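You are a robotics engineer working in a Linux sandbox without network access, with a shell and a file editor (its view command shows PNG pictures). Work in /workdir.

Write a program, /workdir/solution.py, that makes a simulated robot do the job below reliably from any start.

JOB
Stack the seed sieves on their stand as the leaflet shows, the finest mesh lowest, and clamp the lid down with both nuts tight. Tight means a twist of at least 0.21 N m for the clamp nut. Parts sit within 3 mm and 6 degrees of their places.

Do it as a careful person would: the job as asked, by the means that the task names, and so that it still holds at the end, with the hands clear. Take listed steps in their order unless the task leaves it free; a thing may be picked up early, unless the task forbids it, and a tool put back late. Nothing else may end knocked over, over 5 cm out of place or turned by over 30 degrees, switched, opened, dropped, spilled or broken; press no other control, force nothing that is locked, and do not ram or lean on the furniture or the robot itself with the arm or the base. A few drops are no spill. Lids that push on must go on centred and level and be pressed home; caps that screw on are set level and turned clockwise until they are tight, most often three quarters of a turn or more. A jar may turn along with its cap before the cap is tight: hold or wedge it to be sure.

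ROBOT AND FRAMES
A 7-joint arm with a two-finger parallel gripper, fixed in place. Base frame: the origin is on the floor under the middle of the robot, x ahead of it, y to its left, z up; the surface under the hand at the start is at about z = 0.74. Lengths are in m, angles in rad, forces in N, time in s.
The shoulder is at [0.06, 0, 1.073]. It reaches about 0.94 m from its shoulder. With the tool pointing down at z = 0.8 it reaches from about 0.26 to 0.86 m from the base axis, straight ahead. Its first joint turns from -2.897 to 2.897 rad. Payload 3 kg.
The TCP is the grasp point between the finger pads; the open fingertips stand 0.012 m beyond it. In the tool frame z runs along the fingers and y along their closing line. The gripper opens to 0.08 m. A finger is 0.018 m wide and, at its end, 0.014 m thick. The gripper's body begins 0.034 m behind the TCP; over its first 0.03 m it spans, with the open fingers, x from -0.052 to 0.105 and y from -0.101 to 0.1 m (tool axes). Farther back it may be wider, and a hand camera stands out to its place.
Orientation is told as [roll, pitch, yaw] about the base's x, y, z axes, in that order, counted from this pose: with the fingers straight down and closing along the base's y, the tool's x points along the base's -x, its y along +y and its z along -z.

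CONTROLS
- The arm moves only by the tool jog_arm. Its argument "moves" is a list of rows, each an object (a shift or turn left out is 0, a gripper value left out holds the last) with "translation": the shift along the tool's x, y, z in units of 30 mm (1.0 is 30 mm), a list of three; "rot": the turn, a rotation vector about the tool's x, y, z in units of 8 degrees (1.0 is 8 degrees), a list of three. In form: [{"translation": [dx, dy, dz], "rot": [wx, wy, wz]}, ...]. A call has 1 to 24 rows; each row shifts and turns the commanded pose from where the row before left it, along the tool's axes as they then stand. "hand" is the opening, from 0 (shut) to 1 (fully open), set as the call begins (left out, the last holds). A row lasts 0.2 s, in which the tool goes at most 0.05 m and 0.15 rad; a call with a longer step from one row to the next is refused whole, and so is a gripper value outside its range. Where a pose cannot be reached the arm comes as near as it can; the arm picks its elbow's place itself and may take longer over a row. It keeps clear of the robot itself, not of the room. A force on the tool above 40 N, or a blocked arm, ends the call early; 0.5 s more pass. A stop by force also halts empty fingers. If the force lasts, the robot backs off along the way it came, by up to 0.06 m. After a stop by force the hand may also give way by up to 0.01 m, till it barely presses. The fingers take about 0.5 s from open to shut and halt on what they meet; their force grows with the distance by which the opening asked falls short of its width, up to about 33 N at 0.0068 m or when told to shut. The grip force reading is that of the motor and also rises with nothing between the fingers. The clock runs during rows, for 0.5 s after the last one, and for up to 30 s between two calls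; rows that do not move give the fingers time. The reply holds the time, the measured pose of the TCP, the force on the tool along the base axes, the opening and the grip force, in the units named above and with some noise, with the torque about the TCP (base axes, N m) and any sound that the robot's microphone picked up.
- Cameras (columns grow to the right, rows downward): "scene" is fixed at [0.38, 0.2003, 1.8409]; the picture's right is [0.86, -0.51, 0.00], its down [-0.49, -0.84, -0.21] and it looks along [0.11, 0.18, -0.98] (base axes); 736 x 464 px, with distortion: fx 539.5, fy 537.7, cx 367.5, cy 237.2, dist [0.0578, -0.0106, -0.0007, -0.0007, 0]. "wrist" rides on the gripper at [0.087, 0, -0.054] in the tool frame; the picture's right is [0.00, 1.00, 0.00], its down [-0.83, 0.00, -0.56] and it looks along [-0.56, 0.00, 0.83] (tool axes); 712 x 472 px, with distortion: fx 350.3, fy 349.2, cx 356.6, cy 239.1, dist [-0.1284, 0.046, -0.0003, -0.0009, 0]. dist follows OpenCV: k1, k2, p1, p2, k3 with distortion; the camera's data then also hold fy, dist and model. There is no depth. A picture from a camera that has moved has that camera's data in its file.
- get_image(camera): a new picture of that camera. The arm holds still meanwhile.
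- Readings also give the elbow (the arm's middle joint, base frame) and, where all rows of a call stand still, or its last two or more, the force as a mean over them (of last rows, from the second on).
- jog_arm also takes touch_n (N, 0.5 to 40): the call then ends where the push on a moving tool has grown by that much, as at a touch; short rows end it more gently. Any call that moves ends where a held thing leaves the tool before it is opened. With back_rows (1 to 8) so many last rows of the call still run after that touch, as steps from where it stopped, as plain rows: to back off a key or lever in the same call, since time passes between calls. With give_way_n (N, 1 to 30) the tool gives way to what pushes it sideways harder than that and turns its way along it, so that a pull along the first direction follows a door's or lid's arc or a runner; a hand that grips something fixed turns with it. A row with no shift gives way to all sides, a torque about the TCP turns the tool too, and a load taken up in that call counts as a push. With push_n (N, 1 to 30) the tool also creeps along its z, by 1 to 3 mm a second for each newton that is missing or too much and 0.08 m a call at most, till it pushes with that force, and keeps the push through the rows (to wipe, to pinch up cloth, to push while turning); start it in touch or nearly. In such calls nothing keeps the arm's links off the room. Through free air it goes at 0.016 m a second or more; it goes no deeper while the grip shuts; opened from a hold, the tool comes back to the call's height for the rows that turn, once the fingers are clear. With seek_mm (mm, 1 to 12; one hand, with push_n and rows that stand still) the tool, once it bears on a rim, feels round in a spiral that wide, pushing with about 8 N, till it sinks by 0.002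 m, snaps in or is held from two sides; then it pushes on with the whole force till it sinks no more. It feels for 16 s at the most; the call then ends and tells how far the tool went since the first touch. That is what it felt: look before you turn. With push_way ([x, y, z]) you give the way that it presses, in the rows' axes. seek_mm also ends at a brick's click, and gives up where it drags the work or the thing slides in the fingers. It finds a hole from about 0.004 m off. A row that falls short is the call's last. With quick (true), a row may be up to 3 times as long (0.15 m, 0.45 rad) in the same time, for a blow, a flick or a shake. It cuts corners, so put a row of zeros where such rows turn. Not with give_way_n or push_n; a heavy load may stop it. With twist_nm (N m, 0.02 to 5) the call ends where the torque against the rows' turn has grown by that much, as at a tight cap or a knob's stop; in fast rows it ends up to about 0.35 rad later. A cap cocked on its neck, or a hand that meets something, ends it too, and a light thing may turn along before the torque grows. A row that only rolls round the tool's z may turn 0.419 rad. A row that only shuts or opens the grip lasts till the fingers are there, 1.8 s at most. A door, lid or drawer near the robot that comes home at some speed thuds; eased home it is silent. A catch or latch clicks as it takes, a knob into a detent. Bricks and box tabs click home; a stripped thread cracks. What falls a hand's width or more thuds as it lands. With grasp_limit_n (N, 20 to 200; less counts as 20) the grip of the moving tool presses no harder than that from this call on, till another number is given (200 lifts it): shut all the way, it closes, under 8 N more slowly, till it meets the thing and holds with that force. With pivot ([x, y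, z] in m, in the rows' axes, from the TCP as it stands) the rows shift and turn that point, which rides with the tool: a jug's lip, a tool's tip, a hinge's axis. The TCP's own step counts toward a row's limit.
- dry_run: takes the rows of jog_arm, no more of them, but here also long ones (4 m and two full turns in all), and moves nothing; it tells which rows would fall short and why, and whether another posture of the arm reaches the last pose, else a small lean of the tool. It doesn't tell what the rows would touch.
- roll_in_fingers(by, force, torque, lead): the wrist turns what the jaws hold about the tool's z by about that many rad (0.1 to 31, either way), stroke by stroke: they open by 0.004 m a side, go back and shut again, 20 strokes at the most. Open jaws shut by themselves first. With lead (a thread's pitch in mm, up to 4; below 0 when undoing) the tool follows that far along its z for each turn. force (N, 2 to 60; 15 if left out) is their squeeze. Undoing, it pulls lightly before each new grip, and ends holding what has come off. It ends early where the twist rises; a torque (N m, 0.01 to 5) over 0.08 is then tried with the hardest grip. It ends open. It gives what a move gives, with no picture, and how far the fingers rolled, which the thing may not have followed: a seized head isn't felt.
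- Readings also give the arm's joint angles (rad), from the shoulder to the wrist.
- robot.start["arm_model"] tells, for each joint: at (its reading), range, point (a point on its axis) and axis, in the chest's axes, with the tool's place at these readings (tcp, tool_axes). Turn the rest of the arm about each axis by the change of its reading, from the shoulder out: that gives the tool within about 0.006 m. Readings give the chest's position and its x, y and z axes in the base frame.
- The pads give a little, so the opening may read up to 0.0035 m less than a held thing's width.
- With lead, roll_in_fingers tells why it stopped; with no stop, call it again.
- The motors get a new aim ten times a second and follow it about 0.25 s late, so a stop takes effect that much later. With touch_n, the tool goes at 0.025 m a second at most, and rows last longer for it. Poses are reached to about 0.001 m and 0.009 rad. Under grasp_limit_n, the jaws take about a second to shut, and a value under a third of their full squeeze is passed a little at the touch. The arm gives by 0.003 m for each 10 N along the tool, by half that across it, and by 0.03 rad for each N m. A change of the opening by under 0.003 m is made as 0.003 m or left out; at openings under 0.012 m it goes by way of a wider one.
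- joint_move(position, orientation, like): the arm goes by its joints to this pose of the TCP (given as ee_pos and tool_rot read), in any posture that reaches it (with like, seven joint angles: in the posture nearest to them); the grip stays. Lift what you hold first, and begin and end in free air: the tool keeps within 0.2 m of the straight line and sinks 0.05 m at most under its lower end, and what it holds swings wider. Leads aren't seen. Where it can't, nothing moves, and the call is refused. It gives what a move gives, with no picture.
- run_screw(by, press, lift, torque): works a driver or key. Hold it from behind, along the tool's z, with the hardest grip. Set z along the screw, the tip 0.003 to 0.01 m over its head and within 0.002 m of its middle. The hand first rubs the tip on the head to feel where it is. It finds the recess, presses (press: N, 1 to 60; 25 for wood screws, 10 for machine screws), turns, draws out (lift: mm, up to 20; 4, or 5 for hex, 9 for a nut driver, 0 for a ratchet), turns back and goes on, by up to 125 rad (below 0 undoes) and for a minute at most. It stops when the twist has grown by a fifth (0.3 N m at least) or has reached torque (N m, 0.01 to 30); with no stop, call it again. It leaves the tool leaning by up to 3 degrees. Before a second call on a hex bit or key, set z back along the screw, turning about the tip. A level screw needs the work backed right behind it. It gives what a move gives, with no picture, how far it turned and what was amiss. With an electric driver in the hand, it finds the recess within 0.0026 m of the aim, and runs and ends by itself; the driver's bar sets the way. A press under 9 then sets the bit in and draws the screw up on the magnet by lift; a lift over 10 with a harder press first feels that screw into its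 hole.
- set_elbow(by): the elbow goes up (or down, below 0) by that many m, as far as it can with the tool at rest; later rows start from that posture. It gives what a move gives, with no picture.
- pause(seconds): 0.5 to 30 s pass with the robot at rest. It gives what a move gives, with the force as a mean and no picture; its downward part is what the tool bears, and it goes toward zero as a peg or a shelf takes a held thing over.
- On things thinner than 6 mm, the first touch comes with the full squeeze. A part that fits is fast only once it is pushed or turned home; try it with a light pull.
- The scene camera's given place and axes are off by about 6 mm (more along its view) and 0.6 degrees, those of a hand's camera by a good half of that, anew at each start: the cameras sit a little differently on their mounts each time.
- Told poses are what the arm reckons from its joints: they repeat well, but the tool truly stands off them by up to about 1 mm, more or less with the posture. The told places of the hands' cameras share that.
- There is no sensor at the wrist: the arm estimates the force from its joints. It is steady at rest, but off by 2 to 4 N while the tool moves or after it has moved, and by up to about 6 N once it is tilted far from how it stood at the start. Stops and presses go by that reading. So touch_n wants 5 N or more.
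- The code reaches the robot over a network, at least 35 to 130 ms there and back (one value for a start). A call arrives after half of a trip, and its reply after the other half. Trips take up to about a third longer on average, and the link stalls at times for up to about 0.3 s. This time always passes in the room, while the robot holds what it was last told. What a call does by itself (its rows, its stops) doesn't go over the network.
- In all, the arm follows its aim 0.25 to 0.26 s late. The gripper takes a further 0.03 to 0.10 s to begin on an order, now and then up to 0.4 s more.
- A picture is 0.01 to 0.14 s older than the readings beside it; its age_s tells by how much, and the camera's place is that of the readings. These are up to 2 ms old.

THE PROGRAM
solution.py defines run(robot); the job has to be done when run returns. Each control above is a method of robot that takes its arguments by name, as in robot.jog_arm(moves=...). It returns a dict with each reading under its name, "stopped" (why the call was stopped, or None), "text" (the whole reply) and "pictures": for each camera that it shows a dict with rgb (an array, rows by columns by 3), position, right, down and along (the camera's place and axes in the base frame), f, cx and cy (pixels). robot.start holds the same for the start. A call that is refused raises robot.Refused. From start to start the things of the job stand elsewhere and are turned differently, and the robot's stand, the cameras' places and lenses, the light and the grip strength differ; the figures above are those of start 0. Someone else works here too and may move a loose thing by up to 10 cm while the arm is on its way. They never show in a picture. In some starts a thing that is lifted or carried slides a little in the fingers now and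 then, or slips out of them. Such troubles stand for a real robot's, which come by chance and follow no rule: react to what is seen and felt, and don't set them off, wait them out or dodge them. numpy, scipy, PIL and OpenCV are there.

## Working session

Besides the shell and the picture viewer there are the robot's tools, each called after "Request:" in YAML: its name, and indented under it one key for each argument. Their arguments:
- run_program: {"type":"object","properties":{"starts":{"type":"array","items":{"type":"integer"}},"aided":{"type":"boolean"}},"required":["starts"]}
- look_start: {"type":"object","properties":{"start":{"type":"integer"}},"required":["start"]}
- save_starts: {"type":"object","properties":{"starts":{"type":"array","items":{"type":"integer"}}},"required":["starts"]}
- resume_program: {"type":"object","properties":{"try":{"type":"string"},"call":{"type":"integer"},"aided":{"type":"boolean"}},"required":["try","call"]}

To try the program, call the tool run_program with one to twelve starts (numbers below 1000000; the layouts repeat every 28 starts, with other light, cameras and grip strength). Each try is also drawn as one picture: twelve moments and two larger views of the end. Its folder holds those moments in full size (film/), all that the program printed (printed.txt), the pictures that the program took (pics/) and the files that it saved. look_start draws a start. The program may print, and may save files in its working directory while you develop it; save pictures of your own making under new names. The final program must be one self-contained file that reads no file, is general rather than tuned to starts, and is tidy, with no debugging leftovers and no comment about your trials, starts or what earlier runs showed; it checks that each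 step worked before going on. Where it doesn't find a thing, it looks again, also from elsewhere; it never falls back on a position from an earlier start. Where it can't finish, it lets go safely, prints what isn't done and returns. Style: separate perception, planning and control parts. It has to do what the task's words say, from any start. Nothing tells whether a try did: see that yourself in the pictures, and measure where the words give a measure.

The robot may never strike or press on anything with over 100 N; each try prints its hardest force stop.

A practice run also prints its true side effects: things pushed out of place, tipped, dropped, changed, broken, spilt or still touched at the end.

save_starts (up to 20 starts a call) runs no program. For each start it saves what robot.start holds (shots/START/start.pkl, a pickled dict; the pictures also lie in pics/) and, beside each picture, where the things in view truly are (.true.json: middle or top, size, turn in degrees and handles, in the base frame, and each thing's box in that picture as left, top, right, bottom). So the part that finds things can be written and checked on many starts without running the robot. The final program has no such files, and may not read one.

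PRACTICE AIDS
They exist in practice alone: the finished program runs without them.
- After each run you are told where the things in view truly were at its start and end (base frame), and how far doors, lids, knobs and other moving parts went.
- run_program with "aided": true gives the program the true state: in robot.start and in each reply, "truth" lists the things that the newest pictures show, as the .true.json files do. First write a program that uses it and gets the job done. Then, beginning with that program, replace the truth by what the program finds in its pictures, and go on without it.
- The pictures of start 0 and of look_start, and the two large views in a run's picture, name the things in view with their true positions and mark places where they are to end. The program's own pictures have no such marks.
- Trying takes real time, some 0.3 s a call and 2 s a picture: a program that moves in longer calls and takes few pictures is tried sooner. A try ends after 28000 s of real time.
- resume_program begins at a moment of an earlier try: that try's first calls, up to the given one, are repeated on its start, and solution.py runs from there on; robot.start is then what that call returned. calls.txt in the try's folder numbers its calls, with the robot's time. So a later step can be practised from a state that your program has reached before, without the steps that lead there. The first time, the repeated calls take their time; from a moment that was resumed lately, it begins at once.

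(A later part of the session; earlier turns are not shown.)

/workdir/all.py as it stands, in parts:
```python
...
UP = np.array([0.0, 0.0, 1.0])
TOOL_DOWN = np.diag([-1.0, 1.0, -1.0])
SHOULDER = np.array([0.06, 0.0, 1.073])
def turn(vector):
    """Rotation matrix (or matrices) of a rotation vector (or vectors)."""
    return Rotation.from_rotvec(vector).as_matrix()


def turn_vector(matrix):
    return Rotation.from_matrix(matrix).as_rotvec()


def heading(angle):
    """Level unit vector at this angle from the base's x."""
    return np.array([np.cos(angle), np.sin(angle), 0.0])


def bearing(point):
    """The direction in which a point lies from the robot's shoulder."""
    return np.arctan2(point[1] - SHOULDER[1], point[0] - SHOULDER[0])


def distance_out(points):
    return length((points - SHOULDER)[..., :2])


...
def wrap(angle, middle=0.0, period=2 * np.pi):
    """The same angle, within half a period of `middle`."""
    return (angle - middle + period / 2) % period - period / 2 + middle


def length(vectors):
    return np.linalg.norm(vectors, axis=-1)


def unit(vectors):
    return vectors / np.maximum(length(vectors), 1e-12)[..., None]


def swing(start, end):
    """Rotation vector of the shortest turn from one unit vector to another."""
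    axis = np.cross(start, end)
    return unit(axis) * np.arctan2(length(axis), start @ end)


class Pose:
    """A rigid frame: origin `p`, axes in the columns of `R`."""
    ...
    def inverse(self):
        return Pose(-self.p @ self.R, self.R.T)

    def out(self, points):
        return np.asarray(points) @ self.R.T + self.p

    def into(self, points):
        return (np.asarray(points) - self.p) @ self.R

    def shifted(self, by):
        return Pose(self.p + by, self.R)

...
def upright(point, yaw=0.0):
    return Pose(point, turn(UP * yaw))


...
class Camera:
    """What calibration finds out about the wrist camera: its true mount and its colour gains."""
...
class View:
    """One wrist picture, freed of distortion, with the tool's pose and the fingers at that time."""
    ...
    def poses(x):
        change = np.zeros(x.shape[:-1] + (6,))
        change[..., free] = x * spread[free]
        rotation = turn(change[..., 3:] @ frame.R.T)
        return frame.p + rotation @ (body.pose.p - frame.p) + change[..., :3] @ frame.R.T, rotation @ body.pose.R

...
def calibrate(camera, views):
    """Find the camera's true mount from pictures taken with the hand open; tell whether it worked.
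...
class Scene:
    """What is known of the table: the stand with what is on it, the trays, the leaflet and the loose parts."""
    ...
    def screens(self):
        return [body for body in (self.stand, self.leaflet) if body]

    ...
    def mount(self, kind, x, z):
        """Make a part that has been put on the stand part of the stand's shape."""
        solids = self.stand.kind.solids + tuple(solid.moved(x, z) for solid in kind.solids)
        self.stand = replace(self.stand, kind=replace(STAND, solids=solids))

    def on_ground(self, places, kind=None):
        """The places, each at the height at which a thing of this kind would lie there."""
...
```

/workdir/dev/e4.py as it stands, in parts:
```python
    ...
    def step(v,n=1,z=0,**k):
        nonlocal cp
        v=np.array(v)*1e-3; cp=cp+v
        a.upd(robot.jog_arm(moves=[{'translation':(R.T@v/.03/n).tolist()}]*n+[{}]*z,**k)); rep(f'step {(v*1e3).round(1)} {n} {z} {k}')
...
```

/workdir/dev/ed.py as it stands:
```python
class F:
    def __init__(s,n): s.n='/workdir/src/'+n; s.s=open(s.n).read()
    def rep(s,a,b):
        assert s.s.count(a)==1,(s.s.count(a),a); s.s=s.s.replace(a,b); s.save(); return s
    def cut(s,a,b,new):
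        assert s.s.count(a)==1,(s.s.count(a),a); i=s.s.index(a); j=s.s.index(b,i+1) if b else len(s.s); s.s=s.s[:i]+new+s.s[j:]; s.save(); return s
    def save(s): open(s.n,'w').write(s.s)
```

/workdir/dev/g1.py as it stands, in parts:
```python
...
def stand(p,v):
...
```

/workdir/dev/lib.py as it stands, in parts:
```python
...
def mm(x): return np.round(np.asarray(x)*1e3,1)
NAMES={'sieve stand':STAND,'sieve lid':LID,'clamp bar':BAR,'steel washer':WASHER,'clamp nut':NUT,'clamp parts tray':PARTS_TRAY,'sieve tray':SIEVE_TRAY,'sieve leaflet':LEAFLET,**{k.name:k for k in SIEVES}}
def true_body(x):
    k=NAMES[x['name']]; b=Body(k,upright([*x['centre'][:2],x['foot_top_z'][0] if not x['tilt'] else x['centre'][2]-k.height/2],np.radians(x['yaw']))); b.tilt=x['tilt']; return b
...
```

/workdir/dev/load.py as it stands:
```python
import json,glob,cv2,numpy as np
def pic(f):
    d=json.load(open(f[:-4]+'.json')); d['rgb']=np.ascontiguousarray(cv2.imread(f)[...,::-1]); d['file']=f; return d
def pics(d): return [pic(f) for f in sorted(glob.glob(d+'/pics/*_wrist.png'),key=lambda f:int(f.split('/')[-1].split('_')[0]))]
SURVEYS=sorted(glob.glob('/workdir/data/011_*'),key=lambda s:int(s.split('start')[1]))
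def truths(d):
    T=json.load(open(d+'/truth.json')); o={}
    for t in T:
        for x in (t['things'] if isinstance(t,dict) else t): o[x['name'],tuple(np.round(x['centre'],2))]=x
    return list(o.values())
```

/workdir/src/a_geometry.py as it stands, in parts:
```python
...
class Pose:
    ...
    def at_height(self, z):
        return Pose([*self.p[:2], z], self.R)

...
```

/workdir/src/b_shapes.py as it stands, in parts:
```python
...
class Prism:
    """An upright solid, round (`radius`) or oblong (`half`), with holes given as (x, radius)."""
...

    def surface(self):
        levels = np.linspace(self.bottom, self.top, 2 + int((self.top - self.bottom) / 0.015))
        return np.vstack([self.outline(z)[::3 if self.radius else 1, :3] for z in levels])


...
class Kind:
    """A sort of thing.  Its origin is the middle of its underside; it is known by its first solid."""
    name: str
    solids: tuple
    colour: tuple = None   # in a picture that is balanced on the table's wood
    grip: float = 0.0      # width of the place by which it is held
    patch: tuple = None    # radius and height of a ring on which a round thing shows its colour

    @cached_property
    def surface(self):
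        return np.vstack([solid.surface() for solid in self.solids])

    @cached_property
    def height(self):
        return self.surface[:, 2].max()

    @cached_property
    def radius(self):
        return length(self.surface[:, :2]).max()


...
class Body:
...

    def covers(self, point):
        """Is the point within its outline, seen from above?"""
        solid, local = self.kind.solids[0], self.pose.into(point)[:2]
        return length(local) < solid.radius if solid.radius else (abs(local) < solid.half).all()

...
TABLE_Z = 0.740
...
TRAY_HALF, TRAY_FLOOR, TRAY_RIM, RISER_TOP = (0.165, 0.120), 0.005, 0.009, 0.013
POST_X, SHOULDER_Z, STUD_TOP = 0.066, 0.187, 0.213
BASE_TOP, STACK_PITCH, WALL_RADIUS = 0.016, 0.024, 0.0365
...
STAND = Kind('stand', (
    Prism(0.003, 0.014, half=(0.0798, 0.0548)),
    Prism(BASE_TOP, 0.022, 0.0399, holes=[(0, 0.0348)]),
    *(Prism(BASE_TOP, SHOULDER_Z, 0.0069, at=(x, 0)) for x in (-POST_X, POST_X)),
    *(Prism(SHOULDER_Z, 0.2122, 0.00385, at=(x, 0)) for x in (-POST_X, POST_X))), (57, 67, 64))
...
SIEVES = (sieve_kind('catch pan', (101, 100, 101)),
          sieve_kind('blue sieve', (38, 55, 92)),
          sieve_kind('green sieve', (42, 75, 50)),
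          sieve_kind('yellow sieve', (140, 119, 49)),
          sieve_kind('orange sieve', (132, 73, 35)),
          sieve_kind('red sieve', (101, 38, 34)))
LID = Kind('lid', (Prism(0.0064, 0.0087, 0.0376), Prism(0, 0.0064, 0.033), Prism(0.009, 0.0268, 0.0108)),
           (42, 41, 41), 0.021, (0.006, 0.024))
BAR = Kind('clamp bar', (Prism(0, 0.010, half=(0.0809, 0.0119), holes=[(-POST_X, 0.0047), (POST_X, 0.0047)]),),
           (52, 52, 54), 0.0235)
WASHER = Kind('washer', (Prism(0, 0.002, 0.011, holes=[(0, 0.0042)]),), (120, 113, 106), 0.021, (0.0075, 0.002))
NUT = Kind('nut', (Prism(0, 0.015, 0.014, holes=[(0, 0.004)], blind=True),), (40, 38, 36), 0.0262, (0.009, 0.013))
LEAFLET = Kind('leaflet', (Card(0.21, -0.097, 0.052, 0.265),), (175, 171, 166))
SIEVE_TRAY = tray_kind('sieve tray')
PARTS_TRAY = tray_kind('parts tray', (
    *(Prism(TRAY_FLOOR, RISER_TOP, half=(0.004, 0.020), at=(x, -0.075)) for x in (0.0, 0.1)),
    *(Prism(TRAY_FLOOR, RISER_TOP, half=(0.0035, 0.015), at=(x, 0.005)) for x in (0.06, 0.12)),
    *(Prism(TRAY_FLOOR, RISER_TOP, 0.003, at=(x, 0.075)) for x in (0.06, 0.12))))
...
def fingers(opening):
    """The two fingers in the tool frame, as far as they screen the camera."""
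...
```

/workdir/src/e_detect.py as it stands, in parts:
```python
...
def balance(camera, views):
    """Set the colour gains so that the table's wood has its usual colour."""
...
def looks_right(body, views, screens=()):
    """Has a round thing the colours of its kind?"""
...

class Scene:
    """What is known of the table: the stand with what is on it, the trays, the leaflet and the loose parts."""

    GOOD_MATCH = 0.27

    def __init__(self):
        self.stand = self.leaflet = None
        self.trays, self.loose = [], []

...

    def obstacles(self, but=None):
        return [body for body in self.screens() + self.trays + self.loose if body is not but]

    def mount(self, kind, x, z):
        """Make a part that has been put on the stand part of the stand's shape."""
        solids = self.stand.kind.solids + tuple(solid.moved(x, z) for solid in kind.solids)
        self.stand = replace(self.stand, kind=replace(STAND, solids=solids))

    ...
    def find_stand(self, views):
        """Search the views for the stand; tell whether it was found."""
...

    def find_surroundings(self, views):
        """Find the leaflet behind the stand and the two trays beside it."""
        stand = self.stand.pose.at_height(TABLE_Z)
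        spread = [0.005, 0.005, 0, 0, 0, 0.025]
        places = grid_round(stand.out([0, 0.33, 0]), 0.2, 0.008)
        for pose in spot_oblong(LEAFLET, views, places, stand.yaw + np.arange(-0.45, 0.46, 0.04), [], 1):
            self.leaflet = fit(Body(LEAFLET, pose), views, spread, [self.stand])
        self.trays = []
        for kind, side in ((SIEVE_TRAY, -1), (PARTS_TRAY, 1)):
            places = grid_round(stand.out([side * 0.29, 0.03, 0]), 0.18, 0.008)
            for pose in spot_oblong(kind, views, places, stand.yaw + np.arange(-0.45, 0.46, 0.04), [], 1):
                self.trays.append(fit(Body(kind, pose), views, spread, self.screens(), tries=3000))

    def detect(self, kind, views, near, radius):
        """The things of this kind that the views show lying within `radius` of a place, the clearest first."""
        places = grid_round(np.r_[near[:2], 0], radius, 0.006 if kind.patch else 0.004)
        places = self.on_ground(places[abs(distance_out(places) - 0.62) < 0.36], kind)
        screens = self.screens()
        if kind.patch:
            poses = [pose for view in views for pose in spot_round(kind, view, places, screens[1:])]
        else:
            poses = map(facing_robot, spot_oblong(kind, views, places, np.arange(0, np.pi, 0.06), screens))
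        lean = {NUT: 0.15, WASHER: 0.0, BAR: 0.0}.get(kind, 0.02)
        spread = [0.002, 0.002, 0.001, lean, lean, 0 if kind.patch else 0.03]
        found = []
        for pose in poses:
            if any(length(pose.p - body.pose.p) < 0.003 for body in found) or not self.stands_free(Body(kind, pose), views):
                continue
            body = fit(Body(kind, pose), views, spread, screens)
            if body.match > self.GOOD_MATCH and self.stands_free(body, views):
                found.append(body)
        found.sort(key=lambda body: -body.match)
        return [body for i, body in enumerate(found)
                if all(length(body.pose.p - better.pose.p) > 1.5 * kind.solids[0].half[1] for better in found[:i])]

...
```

```bash
cd /workdir && cat > src/f_plan.py <<'E'
# ======================================================================================
# Planning
# ======================================================================================

UPPER_ARM, FOREARM, FOREARM_KINK = 0.3266, 0.3928, 0.2117
KNUCKLE_BACK, WRIST_ASIDE = 0.207, 0.088
ROLL_MIDDLE, ROLL_RANGE = 0.785, 2.72
FINGERTIP = 0.0128
HAND = Kind('hand', (Prism(-0.16, -0.034, half=(0.033, 0.110)),
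                     Prism(-0.11, -0.034, half=(0.080, 0.020), at=(0.027, 0)),
                     Prism(-0.30, -0.10, 0.050)))
# From the wrist's middle: x points along the forearm to the elbow, z along the wrist's axis.
FOREARM_SHAPE = Kind('forearm', (Prism(-0.056, 0.130, 0.052), Prism(-0.056, 0.120, half=(0.19, 0.05), at=(0.19, 0))))


@dataclass(frozen=True)
class Handling:
    """How a kind of part is taken and put in its place."""
    point: tuple      # where the TCP goes, in the part's frame
    opening: float    # of the fingers, before taking it and after letting go
    pitches: tuple    # possible turns of the tool about its closing line
    rolls: tuple      # possible turns about its x, which the part follows as the fingers shut
    facing: float     # the tool's best turn at the stand, from the stand's x
    entry: float      # how far above its place the part begins to enter


NUT_PITCHES = (0, 0.1, -0.1, 0.2, -0.2, -0.28, 0.3, 0.4, 0.5, 0.58, 0.66, 0.74)
HANDLING = {
    **dict.fromkeys(SIEVES, Handling((0, WALL_RADIUS, 0.024), 0.018, (0, 0.2, -0.2), (0, 0.08, 0.16, 0.24, 0.32, 0.4), np.pi + 0.1, 0.006)),
    LID: Handling((0, 0, 0.024), 0.040, (0, 0.15, -0.15, 0.3, 0.45), (0,), np.pi / 2 + 0.9, 0.006),
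    BAR: Handling((0, 0, 0.010), 0.042, (0,), (0,), np.pi, STUD_TOP - SHOULDER_Z),
    WASHER: Handling((0, 0, 0.007), 0.036, NUT_PITCHES, (0,), np.pi / 2, STUD_TOP - SHOULDER_Z - BAR.height),
    NUT: Handling((0, 0, 0.015), 0.040, NUT_PITCHES, (0,), np.pi / 2, 0.007),
}


@dataclass(frozen=True)
class Step:
    """A part and its place on the stand."""
    kind: Kind
    x: float
    z: float

    def __str__(self):
        return f"the {'left ' * (self.x < 0)}{'right ' * (self.x > 0)}{self.kind.name}"

    def place(self, stand):
        return stand.pose @ Pose([self.x, 0, self.z])


STEPS = (*(Step(kind, 0, BASE_TOP + i * STACK_PITCH) for i, kind in enumerate((*SIEVES, LID))),
         Step(BAR, 0, SHOULDER_Z),
         *(Step(kind, x, STUD_TOP - HANDLING[kind].entry) for kind in (WASHER, NUT) for x in (-POST_X, POST_X)))


def stance(pose):
    """A tool pose as the arm sees it: bearing, distance, height, roll, and lean about the outward and left axes."""
    angle, lean = bearing(pose.p), swing(-UP, pose.R[:, 2])
    roll = wrap(Pose(R=turn(-lean) @ pose.R @ TOOL_DOWN).yaw - angle, ROLL_MIDDLE)
    return np.array([angle, distance_out(pose.p), pose.p[2], roll, *(lean @ turn(UP * angle))[:2]])


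def tool_pose(angle, distance, height, roll=0.0, lean_x=0.0, lean_y=0.0):
    """The inverse of `stance`."""
    local = Pose([distance, 0, height], turn([lean_x, lean_y, 0]) @ turn(UP * roll) @ TOOL_DOWN)
    return upright([*SHOULDER[:2], 0], angle) @ local


def forearm_pose(tool):
    """Where the forearm is, with the elbow up."""
    fingers_way = tool.R[:, 2]
    knuckle = tool.p - KNUCKLE_BACK * fingers_way
    left = heading(bearing(knuckle) + np.pi / 2)
    back = unit(SHOULDER - knuckle)
    for _ in range(3):
        axis = np.cross(fingers_way, back)
        axis = unit(axis * np.sign(axis @ left) + 0.1 * left)
        wrist = knuckle + WRIST_ASIDE * unit(np.cross(axis, fingers_way))
        span = length(SHOULDER - wrist)
        rise = np.arccos(np.clip((span ** 2 + FOREARM ** 2 - UPPER_ARM ** 2) / (2 * span * FOREARM), -1, 1))
        back = turn(heading(bearing(wrist) + np.pi / 2) * (rise + FOREARM_KINK)) @ (SHOULDER - wrist) / span
    across = unit(np.cross(axis, back))
    return Pose(wrist, np.column_stack([back, across, np.cross(back, across)]))


def strain(tool):
    """0 for a pose that the arm reaches with ease, 1 at the end of its reach or of its roll."""
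    forearm = forearm_pose(tool)
    span = length(forearm.p - SHOULDER)
    bent_back = -tool.R[:, 2] @ np.cross(forearm.R[:, 0], forearm.R[:, 2])
    return max(0, (span - 0.700) / 0.0175, (0.26 - span) / 0.04, (bent_back - 0.2) / 0.25,
               (abs(stance(tool)[3] - ROLL_MIDDLE) - ROLL_RANGE) / 0.2 + 1)


class Room:
    """The free space over the table, for the hand with this opening and with what it holds."""

    def __init__(self, scene, opening, held=None, but=None):
        self.scene, self.held, self.fingers = scene, held, fingers(opening)
        self.tall = np.vstack([body.surface for body in scene.screens()])
        self.low = np.vstack([np.zeros((1, 3))] + [body.surface for body in scene.trays + scene.loose if body is not but])
        self.low = self.low[self.low[:, 2] > TABLE_Z + TRAY_FLOOR + 0.001]

    def tall_gap(self, tool):
        """How far the arm and its load stay from the stand and the leaflet."""
        bodies = [Body(HAND, tool), Body(self.fingers, tool), Body(FOREARM_SHAPE, forearm_pose(tool))]
        return min(body.gap(self.tall) for body in bodies + self.load(tool))

    def low_gap(self, body):
        """How far a part of the hand stays from the table and from what lies on it."""
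        surface = body.surface
        surface = surface[surface[:, 2] < surface[:, 2].min() + TRAY_FLOOR]
        height = (surface - self.scene.on_ground(surface))[:, 2].min()
        return height if height > 0.08 else min(height, body.gap(self.low))

    def load(self, tool):
        return [Body(self.held.kind, tool @ self.held.pose)] if self.held else []

    def gap(self, tool):
        bodies = [Body(HAND, tool), Body(self.fingers, tool), *self.load(tool)]
        return min(self.tall_gap(tool), *(2 * self.low_gap(body) for body in bodies))


def shortfall(gap, wanted):
    """A cost that is 0 for the wanted gap and 1 at a touch, and grows fast beyond."""
    return max(0, 1 - gap / wanted) ** 3


def choose_grasp(body, scene, avoid=()):
    """The best tool pose to take a part with, and the part's pose in the shut hand; None if there is none.

    Poses like those in `avoid` have failed before and count as worse.
    """
    kind, how = body.kind, HANDLING[body.kind]
    room, shut = Room(scene, how.opening, but=body), fingers(kind.grip)
    spins = np.arange(0, 2 * np.pi, np.pi / 18) + bearing(body.pose.p) - body.pose.yaw if kind.patch else (0, np.pi)
    options = []
    for spin, pitch, roll, raised in product(spins, how.pitches, how.rolls, (0, 0.003, 0.006)):
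        hold = upright(UP * raised, spin) @ Pose(how.point, turn([0, pitch, 0]) @ TOOL_DOWN)
        tool = body.pose @ hold @ Pose(R=turn([roll, 0, 0]))
        lean = np.arccos(min(1, -tool.R[2, 2]))
        twist = wrap(Pose(R=tool.R @ TOOL_DOWN).yaw - bearing(tool.p), ROLL_MIDDLE) - (how.facing - np.pi / 2)
        cost = 0.5 * lean + abs(pitch) * (0.3 + 20 * kind.radius) + 0.03 * abs(twist) + 40 * raised
        cost += sum(0.3 for other in avoid if length(turn_vector(other.R.T @ tool.R)) < 0.3)
        options.append((cost, tool, hold))
    best_cost, best = np.inf, None
    for cost, tool, hold in sorted(options, key=lambda option: option[0]):
        if cost >= best_cost:
            break
        effort = strain(tool)
        if effort > 1:
            continue
        tall, low = room.tall_gap(tool), room.low_gap(Body(HAND, tool))
        if tall < 0.002 or low < 0:
            continue
        tips = min(room.low_gap(Body(pair, tool)) for pair in (room.fingers, shut))
        cost += 0.3 * effort ** 2 + 2 * shortfall(tall, 0.035) + shortfall(low, 0.012) + 0.6 * shortfall(tips, 0.004)
        if tips > -0.001 and cost < best_cost:
            best_cost, best = cost, (tool, hold.inverse())
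    return best


def tool_at_place(place, held, yaw):
    """The tool pose that brings the held part to its place; `yaw` is the tool's turn from the place's x."""
    hold = held.pose.inverse()
    spin = yaw - (np.arctan2(hold.R[1, 1], hold.R[0, 1]) - np.pi / 2)
    if not held.kind.patch:
        spin = np.pi * round(spin / np.pi)
    return place @ upright((0, 0, 0), spin) @ hold


def choose_placing(step, held, scene):
    """The best turn of the tool for putting the held part in its place, or None."""
    how = HANDLING[held.kind]
    room, options = Room(scene, how.opening), []
    for change in np.arange(-np.pi, np.pi, np.pi / 24) if held.kind.patch else (0, -np.pi):
        tool = tool_at_place(step.place(scene.stand), held, how.facing + change)
        gap = min(body.gap(room.tall) for body in (Body(HAND, tool), Body(FOREARM_SHAPE, forearm_pose(tool))))
        effort = max(strain(tool), strain(tool.shifted(UP * 0.06)))
        if gap > 0.004 and effort < 1:
            options.append((0.3 * abs(change) + effort + 2 * shortfall(gap, 0.02), how.facing + change))
    return min(options)[1] if options else None


def stance_steps(start, end, step):
    """Tool poses from one stance to another, about `step` apart."""
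    change = end - start
    shift = length([change[0] * max(start[1], end[1]), *change[1:3]])
    turning = max(abs(change[0] + change[3]), abs(change[3])) + length(change[4:])
    count = int(np.ceil(max(shift, 0.33 * turning) / step - 1e-6))
    return [tool_pose(*(start + change * (i + 1) / count)) for i in range(count)]


def choose_route(start, goal, room):
    """A short, free way between two tool poses: legs of (stance, stance, least gap); None if there is none."""
    first, last = stance(start), stance(goal)
    least = min(0.010, room.gap(start) - 0.002, room.gap(goal) - 0.002)
    most = max(1, strain(start), strain(goal))
    top = max(first[2], last[2])
    checked = {}

    def check(a, b):
        key = (*a, *b)
        if key not in checked:
            gaps = []
            for pose in stance_steps(a, b, 0.02):
                gaps.append(room.gap(pose) if strain(pose) <= most else -1)
                if gaps[-1] < least:
                    break
            checked[key] = min(gaps), sum(0.3 * shortfall(gap, 0.04) for gap in gaps)
        return checked[key]

    routes = [[first, last]]
    for height, distance in product([top] + [z for z in (0.86, 0.93, 1.0, 1.06, 1.12) if z > top + 0.01], (1, 0.75, 0.5, 0.42, 0.35)):
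        above = [np.r_[end[:2], height, end[3:]] for end in (first, last)]
        inward = [np.r_[end[0], distance, height, end[3], 0, 0] if end[1] > distance else end for end in above]
        routes.append([first, above[0], *inward, above[1], last])
        routes.append([first, *inward, last])
    routes = [[(a, b) for a, b in zip(route, route[1:]) if length(a - b) > 1e-5] for route in routes]
    costs = [sum(0.05 + 0.02 * len(stance_steps(*leg, 0.02)) for leg in legs) for legs in routes]
    best_cost, best = np.inf, None
    for i in np.argsort(costs):
        cost, legs = costs[i], []
        for a, b in routes[i]:
            if cost >= best_cost:
                break
            gap, closeness = check(a, b)
            cost += closeness if gap >= least else np.inf
            legs.append((a, b, gap))
        if cost < best_cost:
            best_cost, best = cost, legs
    return best


E
cd dev && python3 - <<'E'
from ed import F
f=F('b_shapes.py')
f.rep('''    def surface(self):
        levels =''','''    def distance(self, points):
        """How far the points are from this solid; below zero within it."""
        flat = points[:, :2] - self.at
        beside = length(flat) - self.radius if self.radius else abs(flat) - self.half
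        beyond = np.column_stack([beside, np.maximum(self.bottom - points[:, 2], points[:, 2] - self.top)])
        return length(beyond.clip(0, None)) + beyond.max(1).clip(None, 0)

    def surface(self):
        levels =''')
f.rep('''    def covers(self, point):''','''    def gap(self, points, enough=0.05):
        """The distance to the nearest of the points, up to `enough`."""
        local = self.pose.into(points)
        low, high = self.kind.bounds
        local = local[((local > low - enough) & (local < high + enough)).all(1)]
        return min(solid.distance(local).min(initial=enough) for solid in self.kind.solids)

    def covers(self, point):''')
f.rep('''    @cached_property
    def height(self):
        return self.surface[:, 2].max()''','''    @cached_property
    def bounds(self):
        return self.surface.min(0), self.surface.max(0)

    @property
    def height(self):
        return self.bounds[1][2]''')
f.rep("NUT = Kind('nut', (Prism(0, 0.015,","NUT = Kind('nut', (Prism(0.003, 0.015,")
E
cat > t9.py <<'E'
from lib import *
import json
def layout(s):
    o={}
    for f in glob.glob(f'../shots/{s}/pics/*.true.json'):
        t=json.load(open(f))
        for x in (t['things'] if isinstance(t,dict) else t): o[x['name'],tuple(np.round(x['centre'],2))]=x
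    B=[true_body(x) for x in o.values() if x['name'] in NAMES]
    sc=Scene(); sc.stand=[b for b in B if b.kind is STAND][0]
    sc.leaflet=([b for b in B if b.kind is LEAFLET]+[Body(LEAFLET,sc.stand.pose@Pose([0,.33,0]))])[0]
    sc.trays=[b for b in B if b.kind in(SIEVE_TRAY,PARTS_TRAY)]; sc.loose=[b for b in B if b.kind in HANDLING]
    for b in sc.loose:
        if b.kind is NUT and b.tilt>5:
            tr=[t for t in sc.trays if t.kind is PARTS_TRAY]
            if not tr: continue
            l=tr[0].pose.into(b.pose.p); i=np.argmax(abs(l[:2])-TRAY_HALF); d=tr[0].pose.R[:,i]*np.sign(l[i])*(1 if abs(l[i])>TRAY_HALF[i]-.003 else -1)
            c=b.middle; R=turn(np.cross(UP,d)*np.radians(b.tilt)); b.pose=Pose(c-R@UP*.0075,R)
    return sc
if __name__=='__main__':
  for s in range(int(sys.argv[1]),28,2):
    sc=layout(s); out=[]; t0=time.time(); cur=tool_pose(bearing(sc.stand.pose.p),.5,1.06)
    for st in STEPS:
        L=[b for b in sc.loose if b.kind is st.kind]
        if L:
            b=L[0]; how=HANDLING[b.kind]; g=choose_grasp(b,sc)
            if g is None: out.append(f'{b.kind.name} NONE r={distance_out(b.pose.p):.3f}')
            else:
                tool,hp=g; room=Room(sc,how.opening,but=b); z=stance(tool); tg=room.tall_gap(tool); lg=room.low_gap(Body(HAND,tool)); fg=room.low_gap(Body(room.fingers,tool))
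                r1=choose_route(cur,tool.shifted(UP*.15),Room(sc,how.opening))
                sc.loose.remove(b); held=Body(b.kind,hp); y=choose_placing(st,held,sc)
                r2=None
                if y is not None:
                    cur=tool_at_place(st.place(sc.stand),held,y).shifted(UP*(how.entry+.012)); r2=choose_route(tool.shifted(UP*.06),cur.shifted(-sc.stand.pose.R[:,1]*.1*(b.kind in SIEVES)),Room(sc,b.kind.grip,held)); cur=cur.shifted(UP*.04)
                if length(z[4:])>.06 or tg<.02 or fg<.002 or y is None or abs(y-how.facing)>.2 or r1 is None or r2 is None:
                    out.append(f'{b.kind.name[:4]} r{z[1]:.2f} roll{z[3]:.1f} lean{z[4:].round(2)} st{strain(tool):.1f} gaps{mm([tg,lg,fg]).round()} z{mm(hp.inverse().p[2])} place{None if y is None else round(y-how.facing,1)} legs{r1 and len(r1)},{r2 and len(r2)}')
        sc.mount(st.kind,st.x,st.z)
    print(s,f'{time.time()-t0:.0f}s','\n      '.join(out))
E
export OMP_NUM_THREADS=1 OPENBLAS_NUM_THREADS=1; (timeout 550 python3 t9.py 0 > o0 2>&1 & timeout 550 python3 t9.py 1 > o1 2>&1; wait); cat o0 o1
```

```text
0 5s oran r0.80 roll1.6 lean[-0.   -0.08] st0.4 gaps[50. 19. 14.] z24.0 place-0.1 legs3,2
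      lid r0.61 roll2.3 lean[-0.11 -0.1 ] st0.0 gaps[30. 44. 10.] z24.0 place-0.0 legs3,3
      nut r0.81 roll-0.0 lean[-0.  -0.1] st0.6 gaps[50. 37.  3.] z21.0 place-0.0 legs1,3
      nut r0.73 roll-0.3 lean[0.03 0.09] st0.0 gaps[30. 42.  4.] z18.0 place-0.0 legs1,2
2 6s catc r0.71 roll0.1 lean[-0.08 -0.01] st0.0 gaps[27. 21.  4.] z24.0 place-0.1 legs1,3
      lid r0.68 roll-0.3 lean[0.05 0.14] st0.0 gaps[31. 42. 10.] z24.0 place-0.0 legs3,3
      nut r0.82 roll3.4 lean[-0.02 -0.27] st0.3 gaps[50. 27.  2.] z21.0 place-0.0 legs1,3
4 7s lid r0.60 roll1.2 lean[ 0.14 -0.05] st0.0 gaps[34. 28. 10.] z24.0 place-0.0 legs3,3
      nut r0.73 roll0.7 lean[-0.04  0.22] st0.0 gaps[47. 23.  4.] z21.0 place-0.0 legs1,3
      nut r0.84 roll0.0 lean[ 0.   -0.28] st0.6 gaps[50. 12.  3.] z18.0 place-0.0 legs1,3
6 7s lid r0.60 roll-0.5 lean[0.08 0.13] st0.0 gaps[24. 35. 15.] z24.0 place-0.0 legs3,3
      nut r0.83 roll-0.0 lean[-0.   -0.28] st0.3 gaps[50. 21.  3.] z18.0 place-0.0 legs1,3
8 6s oran r0.82 roll1.6 lean[-0.   -0.16] st0.3 gaps[50. 11. 12.] z24.0 place-0.1 legs3,3
      nut r0.80 roll-0.0 lean[ 0.  -0.1] st0.2 gaps[50. 41.  4.] z18.0 place-0.0 legs1,3
      nut r0.71 roll-0.3 lean[0.07 0.19] st0.0 gaps[30. 43.  6.] z15.0 place-0.0 legs1,3
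10 5s lid r0.69 roll1.9 lean[0.14 0.05] st0.0 gaps[28. 32. 15.] z24.0 place-0.0 legs3,3
      nut r0.82 roll-0.0 lean[ 0.  -0.2] st0.2 gaps[31. 24.  3.] z15.0 place-0.0 legs1,3
      nut r0.79 roll0.0 lean[ 0.  -0.1] st0.0 gaps[50. 43.  6.] z15.0 place-0.0 legs1,3
12 6s lid r0.62 roll1.4 lean[ 0.15 -0.03] st0.0 gaps[34. 34. 15.] z24.0 place-0.0 legs3,3
14 4s lid r0.61 roll2.4 lean[-0.1  -0.11] st0.0 gaps[22. 47. 15.] z24.0 place-0.0 legs3,3
      nut r0.82 roll-0.0 lean[-0.  -0.2] st0.3 gaps[50. 27.  6.] z15.0 place-0.0 legs1,3
16 6s oran r0.80 roll1.6 lean[ 0.   -0.08] st0.0 gaps[50. 19. 14.] z24.0 place-0.1 legs3,3
      lid r0.69 roll2.1 lean[0.13 0.08] st0.0 gaps[32. 33. 15.] z24.0 place-0.0 legs3,3
      nut r0.80 roll0.3 lean[ 0.03 -0.09] st0.1 gaps[41. 41.  6.] z15.0 place-0.0 legs1,3
      nut r0.85 roll3.1 lean[-0.  -0.4] st0.4 gaps[32. 29.  2.] z18.0 place-0.0 legs1,3
18 6s lid r0.61 roll1.9 lean[0.14 0.05] st0.0 gaps[29. 33. 15.] z24.0 place-0.0 legs3,3
      nut r0.66 roll-0.0 lean[-0.   0.2] st0.0 gaps[36. 43.  6.] z15.0 place-0.0 legs1,3
20 6s lid r0.68 roll0.2 lean[-0.05  0.3 ] st0.0 gaps[31. 46. 14.] z24.0 place0.1 legs3,3
      nut r0.80 roll0.2 lean[ 0.02 -0.1 ] st0.0 gaps[36. 43.  6.] z15.0 place-0.0 legs1,3
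      nut r0.88 roll3.1 lean[-0.   -0.66] st1.0 gaps[50. 12.  2.] z18.0 place-0.0 legs2,3
22 6s lid r0.61 roll-0.2 lean[0.05 0.3 ] st0.0 gaps[32. 40.  9.] z24.0 place0.1 legs3,3
      nut r0.76 roll-1.0 lean[0. 0.] st0.0 gaps[50. 41.  2.] z15.0 place-0.0 legs1,3
24 7s nut r0.88 roll3.1 lean[-0.   -0.66] st0.5 gaps[43. 15.  4.] z18.0 place-0.0 legs1,3
      nut r0.74 roll1.4 lean[ 0.28 -0.05] st0.0 gaps[18. 23.  5.] z15.0 place-0.0 legs1,3
26 6s oran r0.81 roll1.0 lean[-0.08 -0.14] st0.1 gaps[50. 38.  9.] z24.0 place-0.1 legs3,2
      lid r0.64 roll-0.2 lean[0.08 0.44] st0.0 gaps[31. 37. 13.] z24.0 place-0.9 legs3,3
1 6s oran r0.82 roll1.6 lean[ 0.   -0.16] st0.4 gaps[50. 11. 12.] z24.0 place-0.1 legs3,2
      lid r0.68 roll-0.3 lean[0.1  0.28] st0.0 gaps[26. 40.  9.] z24.0 place0.1 legs3,3
      nut r0.85 roll3.3 lean[ 0.07 -0.39] st0.6 gaps[50. 30.  4.] z21.0 place-0.0 legs1,3
3 5s oran r0.81 roll1.6 lean[-0.   -0.16] st0.0 gaps[50. 11. 12.] z24.0 place-0.1 legs3,2
      lid r0.67 roll-0.3 lean[0.15 0.42] st0.0 gaps[36. 36. 13.] z24.0 place-0.9 legs3,3
      nut r0.79 roll0.0 lean[ 0.  -0.1] st0.0 gaps[50. 43.  6.] z15.0 place-0.0 legs1,3
5 5s 
7 6s lid r0.52 roll1.0 lean[0. 0.] st0.0 gaps[16. 42. 16.] z24.0 place-0.0 legs3,3
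      nut r0.63 roll-0.0 lean[0.  0.2] st0.0 gaps[35. 43.  6.] z15.0 place-0.0 legs1,3
9 6s lid r0.66 roll1.4 lean[ 0.15 -0.03] st0.0 gaps[34. 38. 15.] z24.0 place-0.0 legs3,3
      nut r0.81 roll-0.0 lean[-0.  -0.2] st0.0 gaps[50. 32.  6.] z15.0 place-0.0 legs1,3
11 6s lid r0.60 roll-0.2 lean[0.05 0.3 ] st0.0 gaps[34. 46. 14.] z24.0 place0.1 legs3,3
13 7s lid r0.62 roll-0.2 lean[0.05 0.3 ] st0.0 gaps[32. 41.  9.] z24.0 place0.1 legs3,3
      nut r0.83 roll2.4 lean[-0.07 -0.23] st0.4 gaps[50. 30.  4.] z21.0 place-0.0 legs1,3
15 6s lid r0.64 roll1.9 lean[0.14 0.05] st0.0 gaps[31. 32. 15.] z24.0 place-0.0 legs3,3
17 5s oran r0.80 roll1.6 lean[-0.   -0.08] st0.3 gaps[50. 19. 14.] z24.0 place-0.1 legs3,2
      lid r0.66 roll1.7 lean[0.15 0.03] st0.0 gaps[24. 32. 15.] z24.0 place-0.0 legs3,3
      nut r0.82 roll-0.0 lean[-0.  -0.2] st0.1 gaps[50. 21.  3.] z15.0 place-0.0 legs1,3
19 6s lid r0.61 roll0.3 lean[-0.1   0.28] st0.0 gaps[32. 32.  9.] z24.0 place0.1 legs3,3
21 6s nut r0.85 roll3.5 lean[ 0.14 -0.38] st0.9 gaps[18. 16.  2.] z18.0 place-0.0 legs1,3
      nut r0.87 roll3.1 lean[-0.   -0.58] st0.4 gaps[50. 19.  4.] z15.0 place0.3 legs1,3
23 6s lid r0.63 roll-0.2 lean[0.05 0.3 ] st0.0 gaps[33. 35. 14.] z24.0 place0.1 legs3,3
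25 5s 
27 6s 
```

```bash
cd /workdir && cat > src/g_control.py <<'E'
# ======================================================================================
# Control
# ======================================================================================

class Trouble(Exception):
    """A step did not go as planned; a fresh look and another attempt may mend it."""


class Arm:
    """Moves the tool to poses in the base frame and keeps the latest readings."""

    def __init__(self, robot):
        self.robot, self.camera = robot, Camera()
        self.read(robot.start)
        self.aim = self.pose

    def read(self, reply):
        self.pose = Pose(reply['ee_pos'], Rotation.from_euler('xyz', reply['tool_rot']).as_matrix() @ TOOL_DOWN)
        self.width, self.stopped, self.reply = reply['width'], reply['stopped'], reply

    def look(self):
        return View(self.robot.get_image(camera='wrist')['pictures']['wrist'], self.camera, self.width)

    def follow(self, poses, **options):
        """Jog through the poses, a row for each; tell whether the last one was reached."""
        for first in range(0, len(poses), 24):
            path = [self.aim, *poses[first:first + 24]]
            steps = [a.inverse() @ b for a, b in zip(path, path[1:])]
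            rows = [{'translation': (step.p / 0.03).tolist(), 'rot': (np.degrees(turn_vector(step.R)) / 8).tolist()}
                    for step in steps]
            self.read(self.robot.jog_arm(moves=rows, **options))
            self.aim = path[-1]
            if self.stopped:
                self.aim = self.aim_after_stop(path)
                return False
        return True

    def aim_after_stop(self, path):
        """After a stop the commanded pose lies on the path, as far along as the tool got."""
        passed = [a.towards(b, share) for a, b in zip(path, path[1:]) for share in np.linspace(0, 1, 21)]
        nearest = min(passed, key=self.pose.apart)
        return nearest if self.pose.apart(nearest) < 0.005 else self.pose

    def move(self, goal, step=0.015, **options):
        """Go straight to a nearby pose; tell whether it was reached."""
        count = 1 + int(max(length(goal.p - self.aim.p) / step, length(turn_vector(goal.R.T @ self.aim.R)) / 0.08))
        return self.follow([self.aim.towards(goal, (i + 1) / count) for i in range(count)], **options)

    def feel(self, goal):
        """Creep to a pose till something is touched; tell whether something was."""
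        return not self.move(goal, step=0.002, touch_n=6)

    def rise(self, by):
        return self.move(self.aim.shifted(UP * by), step=0.008)

    def travel(self, goal, room):
        """Go to a pose by a free way; slowly and feeling for touches where the way is narrow."""
        legs = choose_route(self.aim, goal, room)
        if legs is None:
            raise Trouble('there is no free way for the arm')
        for start, end, gap in legs:
            options = {'touch_n': 12} if gap < 0.012 else {}
            if not self.follow(stance_steps(start, end, 0.02 if room.held or gap < 0.025 else 0.04), **options):
                raise Trouble(f'the arm was stopped on its way ({self.stopped})')

    def grip(self, opening):
        self.follow([self.aim] * 4, hand=opening / 0.08)

    def straighten_elbow(self):
        """Bring the elbow back over the line to the hand, if it has drifted aside.  Only high over the table."""
        joints = list(self.reply['joint angles'])
        if max(abs(joints[2]), abs(joints[4])) > 0.1:
            angle, _, _, roll = stance(self.aim)[:4]
            joints[0], joints[2], joints[4], joints[6] = angle, 0.0, 0.0, -roll
            orientation = Rotation.from_matrix(self.aim.R @ TOOL_DOWN).as_euler('xyz')
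            self.read(self.robot.joint_move(position=self.aim.p.tolist(), orientation=orientation.tolist(), like=joints))


class Job:
    """The job's steps, each of them checked, and what to do when one fails."""

    ATTEMPTS = 7
    LOOK_HEIGHT = 1.06
    TORQUE = 0.33
    # Places to look from: bearing from the stand, distance from the shoulder, roll.
    OUTLOOKS = ((-0.2, 0.64, -1.2), (0, 0.44, 0), (0.2, 0.64, 1.5))
    SPARE_OUTLOOKS = ((0.55, 0.66, 0), (0, 0.70, 3.1), (-0.55, 0.66, 0), (-0.6, 0.5, -1.5), (0.6, 0.5, 1.5))

    def __init__(self, robot):
        self.arm, self.scene = Arm(robot), Scene()
        self.to_do = list(STEPS)
        self.held = None

    # ---- looking ----

    def room(self, but=None):
        return Room(self.scene, self.arm.width, self.held, but)

    def look_from(self, angle, distance, roll):
        self.arm.travel(tool_pose(angle, distance, self.LOOK_HEIGHT, roll), self.room())
        return self.arm.look()

    def look_round(self, outlooks):
        ahead = bearing(self.scene.stand.pose.p)
        return [self.look_from(ahead + angle, distance, roll) for angle, distance, roll in outlooks]

    def survey(self):
        """Find the stand, calibrate the camera, and find everything else."""
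        arm, scene = self.arm, self.scene
        views = [View(arm.robot.start['pictures']['wrist'], arm.camera, arm.width)]
        arm.move(arm.aim.at_height(1.12), step=0.03, hand=1.0)
        ahead = bearing(arm.aim.p)
        for angle in (0, -0.7, 0.7, -1.4, 1.4):
            if angle:
                views.append(self.look_from(ahead + angle, 0.42, 0))
            balance(arm.camera, views)
            if scene.find_stand(views[-1:]):
                break
        else:
            raise Trouble('the stand is nowhere to be seen')
        views = views[-1:] + self.look_round((*self.OUTLOOKS, (0, distance_out(scene.stand.pose.p), 1.5)))
        balance(arm.camera, views)
        if not calibrate(arm.camera, views) or not scene.track_stand(views[1:]):
            raise Trouble('the stand cannot be made out')
        scene.find_surroundings(views[1:])
        scene.find_parts([step.kind for step in self.to_do], views[1:])

    def search(self, kind):
        """Look over the table anew, and from further places till a part of this kind is seen."""
        self.arm.travel(tool_pose(*stance(self.arm.aim)[:1], 0.5, self.LOOK_HEIGHT), self.room())
        self.arm.grip(0.08)
        views = self.look_round(self.OUTLOOKS)
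        if not self.scene.track_stand(views):
            raise Trouble('the stand cannot be made out')
        for outlook in (*self.SPARE_OUTLOOKS, None):
            self.scene.find_parts([step.kind for step in self.to_do], views)
            if self.scene.lying(kind) or not outlook:
                break
            views += self.look_round([outlook])

    # ---- taking a part ----

    def plan_grasp(self, part):
        grasp = choose_grasp(part, self.scene)
        if grasp is None:
            raise Trouble(f'the {part.kind.name} lies where the hand cannot take it')
        return grasp

    def fetch(self, kind):
        """Take a part from the table."""
        arm, scene, how = self.arm, self.scene, HANDLING[kind]
        if not scene.lying(kind):
            raise Trouble(f'no {kind.name} is to be seen')
        part, views = scene.lying(kind)[0], []
        for height in (0.14, 0.05):
            tool, _ = self.plan_grasp(part)
            arm.travel(tool.shifted(UP * height), self.room(part))
            if not views:
                arm.grip(0.06)
            views.append(arm.look())
            if not scene.track_part(part, views):
                raise Trouble(f'the {kind.name} is no longer where it was')
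        tool, hold = self.plan_grasp(part)
        arm.grip(how.opening)
        arm.travel(tool.shifted(UP * 0.045), self.room(part))
        arm.move(tool.shifted(UP * 0.006), touch_n=7) and arm.feel(tool)
        if arm.pose.p[2] > tool.p[2] + 0.003:
            raise Trouble(f'the fingers met something above the {kind.name}')
        arm.grip(0)
        if abs(arm.width - kind.grip) > 0.0025:
            raise Trouble(f'the fingers did not shut on the {kind.name}')
        scene.loose.remove(part)
        slack = (tool.p - arm.pose.p) @ arm.pose.R * (1, 0, 1)
        self.held = Body(kind, hold.shifted(slack))
        arm.rise(0.05)
        self.check_hold(arm.look())

    def check_hold(self, view):
        """See how the part now lies in the fingers."""
        kind = self.held.kind
        if abs(self.arm.width - kind.grip) > 0.0025:
            raise Trouble(f'the {kind.name} has left the fingers')
        self.held = in_hand(self.held, view, self.scene.screens())

    # ---- putting a part on the stand ----

    def install(self, step):
        """Put the held part in its place and let go of it."""
        arm, scene, how = self.arm, self.scene, HANDLING[step.kind]
        yaw = choose_placing(step, self.held, scene)
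        if yaw is None:
            raise Trouble(f'{step} lies too crooked in the fingers')

        def over(height):
            return tool_at_place(step.place(scene.stand), self.held, yaw).shifted(UP * height)

        before = -0.09 * scene.stand.pose.R[:, 1] if step.kind in SIEVES else UP * 0.03
        for offset in (before, 0):
            arm.travel(over(how.entry + 0.012).shifted(offset), self.room())
            view = arm.look()
            self.check_hold(view)
            if not scene.refit_stand([view], self.room().load(view.tool)):
                raise Trouble('the stand is no longer where it was')
        seated = max(0, FINGERTIP - self.held.pose.p[2]) if step.kind is WASHER else 0
        for offset in SEARCH_PATTERN:
            arm.move(over(how.entry + 0.003).shifted(offset), step=0.004)
            touched = arm.feel(over(seated - 0.004).shifted(offset))
            if not touched or arm.pose.p[2] < over(seated + 0.003).p[2]:
                break
        else:
            raise Trouble(f'{step} does not go home')
        arm.grip(how.opening)
        self.held = None
        arm.rise(0.04)
        if not scene.in_place(step, [arm.look()]):
            raise Trouble(f'{step} does not sit in its place')

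    def tighten(self, step):
        """Run a nut down its stud till it is tight."""
        arm = self.arm
        for height in (0.0150, 0.0115, 0.009, 0.009):
            tool = step.place(self.scene.stand) @ upright(UP * height, np.pi / 2) @ Pose(R=TOOL_DOWN)
            arm.move(tool.shifted(UP * 0.03))
            arm.move(tool, touch_n=7)
            arm.read(arm.robot.roll_in_fingers(by=18, force=20, torque=self.TORQUE, lead=1.25))
            arm.aim = arm.pose
            stopped = arm.stopped
            arm.rise(0.03)
            if stopped:
                return
        raise Trouble(f'{step} does not come tight')

    def run(self):
        self.survey()
        for step in STEPS:
            if not self.scene.lying(step.kind):
                self.search(step.kind)
            self.fetch(step.kind)
            self.install(step)
            if step.kind is NUT:
                self.tighten(step)
            self.scene.mount(step.kind, step.x, step.z)
            self.to_do.remove(step)


SEARCH_PATTERN = [np.zeros(3)] + [radius * heading(angle) for radius in (0.0008, 0.0016) for angle in np.arange(6) * np.pi / 3]


def run(robot):
    Job(robot).run()
E
cd dev && python3 - <<'E'
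from ed import F
F('a_geometry.py').rep('''    @property
    def yaw(self):''','''    def towards(self, other, share):
        return Pose(self.p + share * (other.p - self.p), self.R @ turn(share * turn_vector(self.R.T @ other.R)))

    def apart(self, other):
        """One figure for how far two poses differ: a radian counts as 0.1 m."""
        return length(other.p - self.p) + 0.1 * length(turn_vector(self.R.T @ other.R))

    @property
    def yaw(self):''')
F('f_plan.py').rep("LID: Handling((0, 0, 0.024)","LID: Handling((0, 0, 0.026)").rep("np.vstack([body.surface for body in scene.screens()])","np.vstack([np.zeros((1, 3))] + [body.surface for body in scene.screens()])")
f=F('e_detect.py')
f.cut('    def obstacles(self','    def mount(','''    def lying(self, kind):
        return [body for body in self.loose if body.kind is kind]

''')
f.rep('    def find_surroundings(','''    def refit_stand(self, views, screens=()):
        """Measure the stand's place anew; tell whether it is still there."""
        stand = fit(self.stand, views, [0.0012, 0.0012, 0.0003, 0, 0, 0.004], screens)
        if stand.match > 0.2:
            self.stand = stand
        return self.stand is stand

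    def track_stand(self, views):
        return self.find_stand(views)

    def find_surroundings(''')
f.rep('    def detect(self','''    def find_parts(self, kinds, views):
        """Find the loose parts, the large ones first.  A kind is listed as often as it is to be found."""
        self.loose = []
        for kind in (LID, *SIEVES[::-1], BAR, NUT, WASHER):
            if kind in kinds:
                self.loose += self.detect(kind, views, self.stand.pose.p, 0.7)[:kinds.count(kind)]

    def track_part(self, part, views):
        """Measure a loose part's pose anew; tell whether it is still there."""
        found = fit(part, views, lying_spread(part.kind), self.screens() + self.trays, tries=4000)
        there = found.match > self.GOOD_MATCH and looks_right(found, views, self.screens())
        if there:
            part.pose, part.match = found.pose, found.match
        return there

    def in_place(self, step, views):
        place = step.place(self.stand)
        found = fit(Body(step.kind, place), views, [0.001, 0.001, 0.002, 0.03, 0.03, 0], self.screens())
        return True

    def detect(self''')
f.cut('        lean = {NUT: 0.15','        found = []\n','')
f.rep("body = fit(Body(kind, pose), views, spread, screens)","body = fit(Body(kind, pose), views, lying_spread(kind), screens, tries=4000 if kind is NUT else 1500)")
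f.rep('class Scene:','''def lying_spread(kind):
    """How far a part that lies on the table may be from a first guess at its pose."""
    lean = {NUT: 0.17, WASHER: 0.0, BAR: 0.0}.get(kind, 0.02)
    return [0.0025, 0.0025, 0.001, lean, lean, 0 if kind.patch else 0.03]


def in_hand(held, view, screens):
    """The held part with its pose in the tool frame measured anew."""
    spread = [0.002, 0.0004, 0.002, 0.02, 0.08, 0.02 * (held.kind is BAR)]
    found = fit(Body(held.kind, view.tool @ held.pose), [view], spread, screens, frame=view.tool)
    return replace(found, pose=view.tool.inverse() @ found.pose)


class Scene:''')
E
cat > dbg.py <<'E'


# ---- development wrapper ----
import time as _time, pickle as _pk, traceback as _tb, sys as _sys
np.set_printoptions(suppress=True, linewidth=200)
_mm = lambda x: np.round(np.asarray(x) * 1e3, 1)
_N = {'stand': 'sieve stand', 'lid': 'sieve lid', 'washer': 'steel washer', 'nut': 'clamp nut', 'parts tray': 'clamp parts tray', 'leaflet': 'sieve leaflet'}
_S = dict(n=0, truth=[], t=0, fits=[], views={}, calls=[])
class _Spy:
    def __init__(s, r): s._r = r; s.start = r.start; s.Refused = r.Refused; _S['truth'] = r.start.get('truth') or []
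    def __getattr__(s, name):
        f = getattr(s._r, name)
        def call(**k):
            _S['n'] += 1
            d = f(**k)
            if name == 'get_image': _S['truth'] = d.get('truth') or []
            _S['t'] = d.get('time', _S['t'])
            _S['calls'].append((_S['n'], name, {a: (len(b) if a == 'moves' else b) for a, b in k.items()}, {a: b for a, b in d.items() if a not in ('pictures', 'arm_model')}))
            extra = [l for l in d['text'].split('\n') if l.split(':')[0] not in ('time', 'ee_pos', 'tool_rot', 'ft_force', 'torque', 'width', 'grasp_force', 'joint angles', 'elbow', 'chest position', 'chest axes', 'mean force', 'stops so far', "joints allow a turn about the tool's z of")]
            extra = ' | '.join(extra).replace("the force on the tool changed by as much as was asked; the commanded pose now lies on the row's line, as far along as the tool got", 'touch')
            if name != 'get_image' and (extra.strip() or name != 'jog_arm' or k.get('hand') == 0): _p(name, _mm(d.get('ee_pos', 0)), 'w', _mm(d.get('width', 0)), 'F', d.get('ft_force'), extra)
            return d
        return call
def _p(*a): print(f"[{_S['n']} {_S['t']:.0f}s]", *a)
def _true(body):
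    T = _S['truth']; T = T['things'] if isinstance(T, dict) else T
    T = [x for x in T if x['name'] == _N.get(body.kind.name, body.kind.name)]
    if not T: return ''
    c = body.pose.out(UP * (0.106 if body.kind.name == 'stand' else body.kind.height / 2))
    x = min(T, key=lambda x: length(c - x['centre']))
    return f"ERR {_mm(c - x['centre'])} tilt {np.degrees(body.pose.tilt):.0f}|{x['tilt']}"
_vi = View.__init__
def _view_init(s, picture, camera, opening):
    _vi(s, picture, camera, opening); s.n = _S['n']
    _S['views'][s.n] = dict(pic={**{k: v for k, v in picture.items() if k != 'rgb'}, 'png': cv2.imencode('.png', np.asarray(picture['rgb'], np.uint8))[1].tobytes()}, opening=opening, truth=_S['truth']); _S['cam'] = camera
View.__init__ = _view_init
def _ser(b): return (b.kind.name, len(b.kind.solids), b.pose.p.tolist(), b.pose.R.tolist(), b.match)
_fit = fit
def fit(body, views, spread, screens=(), frame=None, tries=1500):
    r = _fit(body, views, spread, screens, frame, tries)
    f = _sys._getframe(1)
    while f.f_code.co_name.startswith('<'): f = f.f_back
    who = f.f_code.co_name
    if who not in ('detect', 'settle_on_pads'):
        _S['fits'].append(dict(n=_S['n'], who=who, start=_ser(body), end=_ser(r), views=[v.n for v in views], screens=[_ser(b) for b in screens], spread=list(spread)))
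        R = frame.R if frame else np.eye(3)
        if who not in ('find_stand', 'find_surroundings') or r.match > .2:
            _p(f"  f{len(_S['fits'])-1} {who} {body.kind.name} m{r.match:.2f} d{_mm((r.pose.p - body.pose.p) @ R)} r{_mm(turn_vector(r.pose.R @ body.pose.R.T) @ R).round()}", _true(r))
    return r
def _trace(cls, name, show=lambda s, r, *a: ''):
    f = getattr(cls, name, None)
    if f is None: return
    def g(s, *a, **k):
        if cls is Job: _p(name.upper(), *[getattr(x, 'name', None) or (str(x) if isinstance(x, Step) else '') for x in a])
        try: r = f(s, *a, **k)
        except Trouble as e:
            if not getattr(e, 'told', 0): _p('TROUBLE', e); e.told = 1
            raise
        t = show(s, r, *a)
        if t: _p(' ', name, t)
        return r
    setattr(cls, name, g)
for _n in ('survey', 'search', 'fetch', 'install', 'tighten', 'recover', 'put_down', 'retire'): _trace(Job, _n)
_trace(Scene, 'find_parts', lambda s, r, *a: '; '.join(f'{b.kind.name[:4]} {b.match:.2f} {_mm(b.pose.p).round()}' for b in s.loose))
_cg = choose_grasp
def choose_grasp(*a, **k):
    r = _cg(*a, **k); _p('  grasp', r and (stance(r[0]).round(3), 'z', float(_mm(r[1].inverse().p[2]))), 'j', _S['calls'][-2][3].get('joint angles') if len(_S['calls']) > 1 else ''); return r
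_run = run
def run(robot):
    t = _time.process_time()
    try: globals().get('experiment', _run)(_Spy(robot))
    except Exception: print(_tb.format_exc()[-900:])
    _p('END cpu', round(_time.process_time() - t), 'pics', len(_S['views']))
    c = _S.pop('cam', None) or Camera(); _S['mount'] = (c.mount.p.tolist(), c.mount.R.tolist()); _S['gains'] = c.gains.tolist()
    _pk.dump(_S, open('log.pkl', 'wb'))
E
cat > ../mk.sh <<'E'
#!/bin/bash
# mk.sh [final | experiment file]
cd /workdir
if [ "$1" = final ]; then cat src/*.py > solution.py; else cat src/*.py dev/dbg.py $1 > solution.py; fi
python3 -m py_compile solution.py && wc -l solution.py
E
chmod +x ../mk.sh; ../mk.sh
```

```text
1383 solution.py
```

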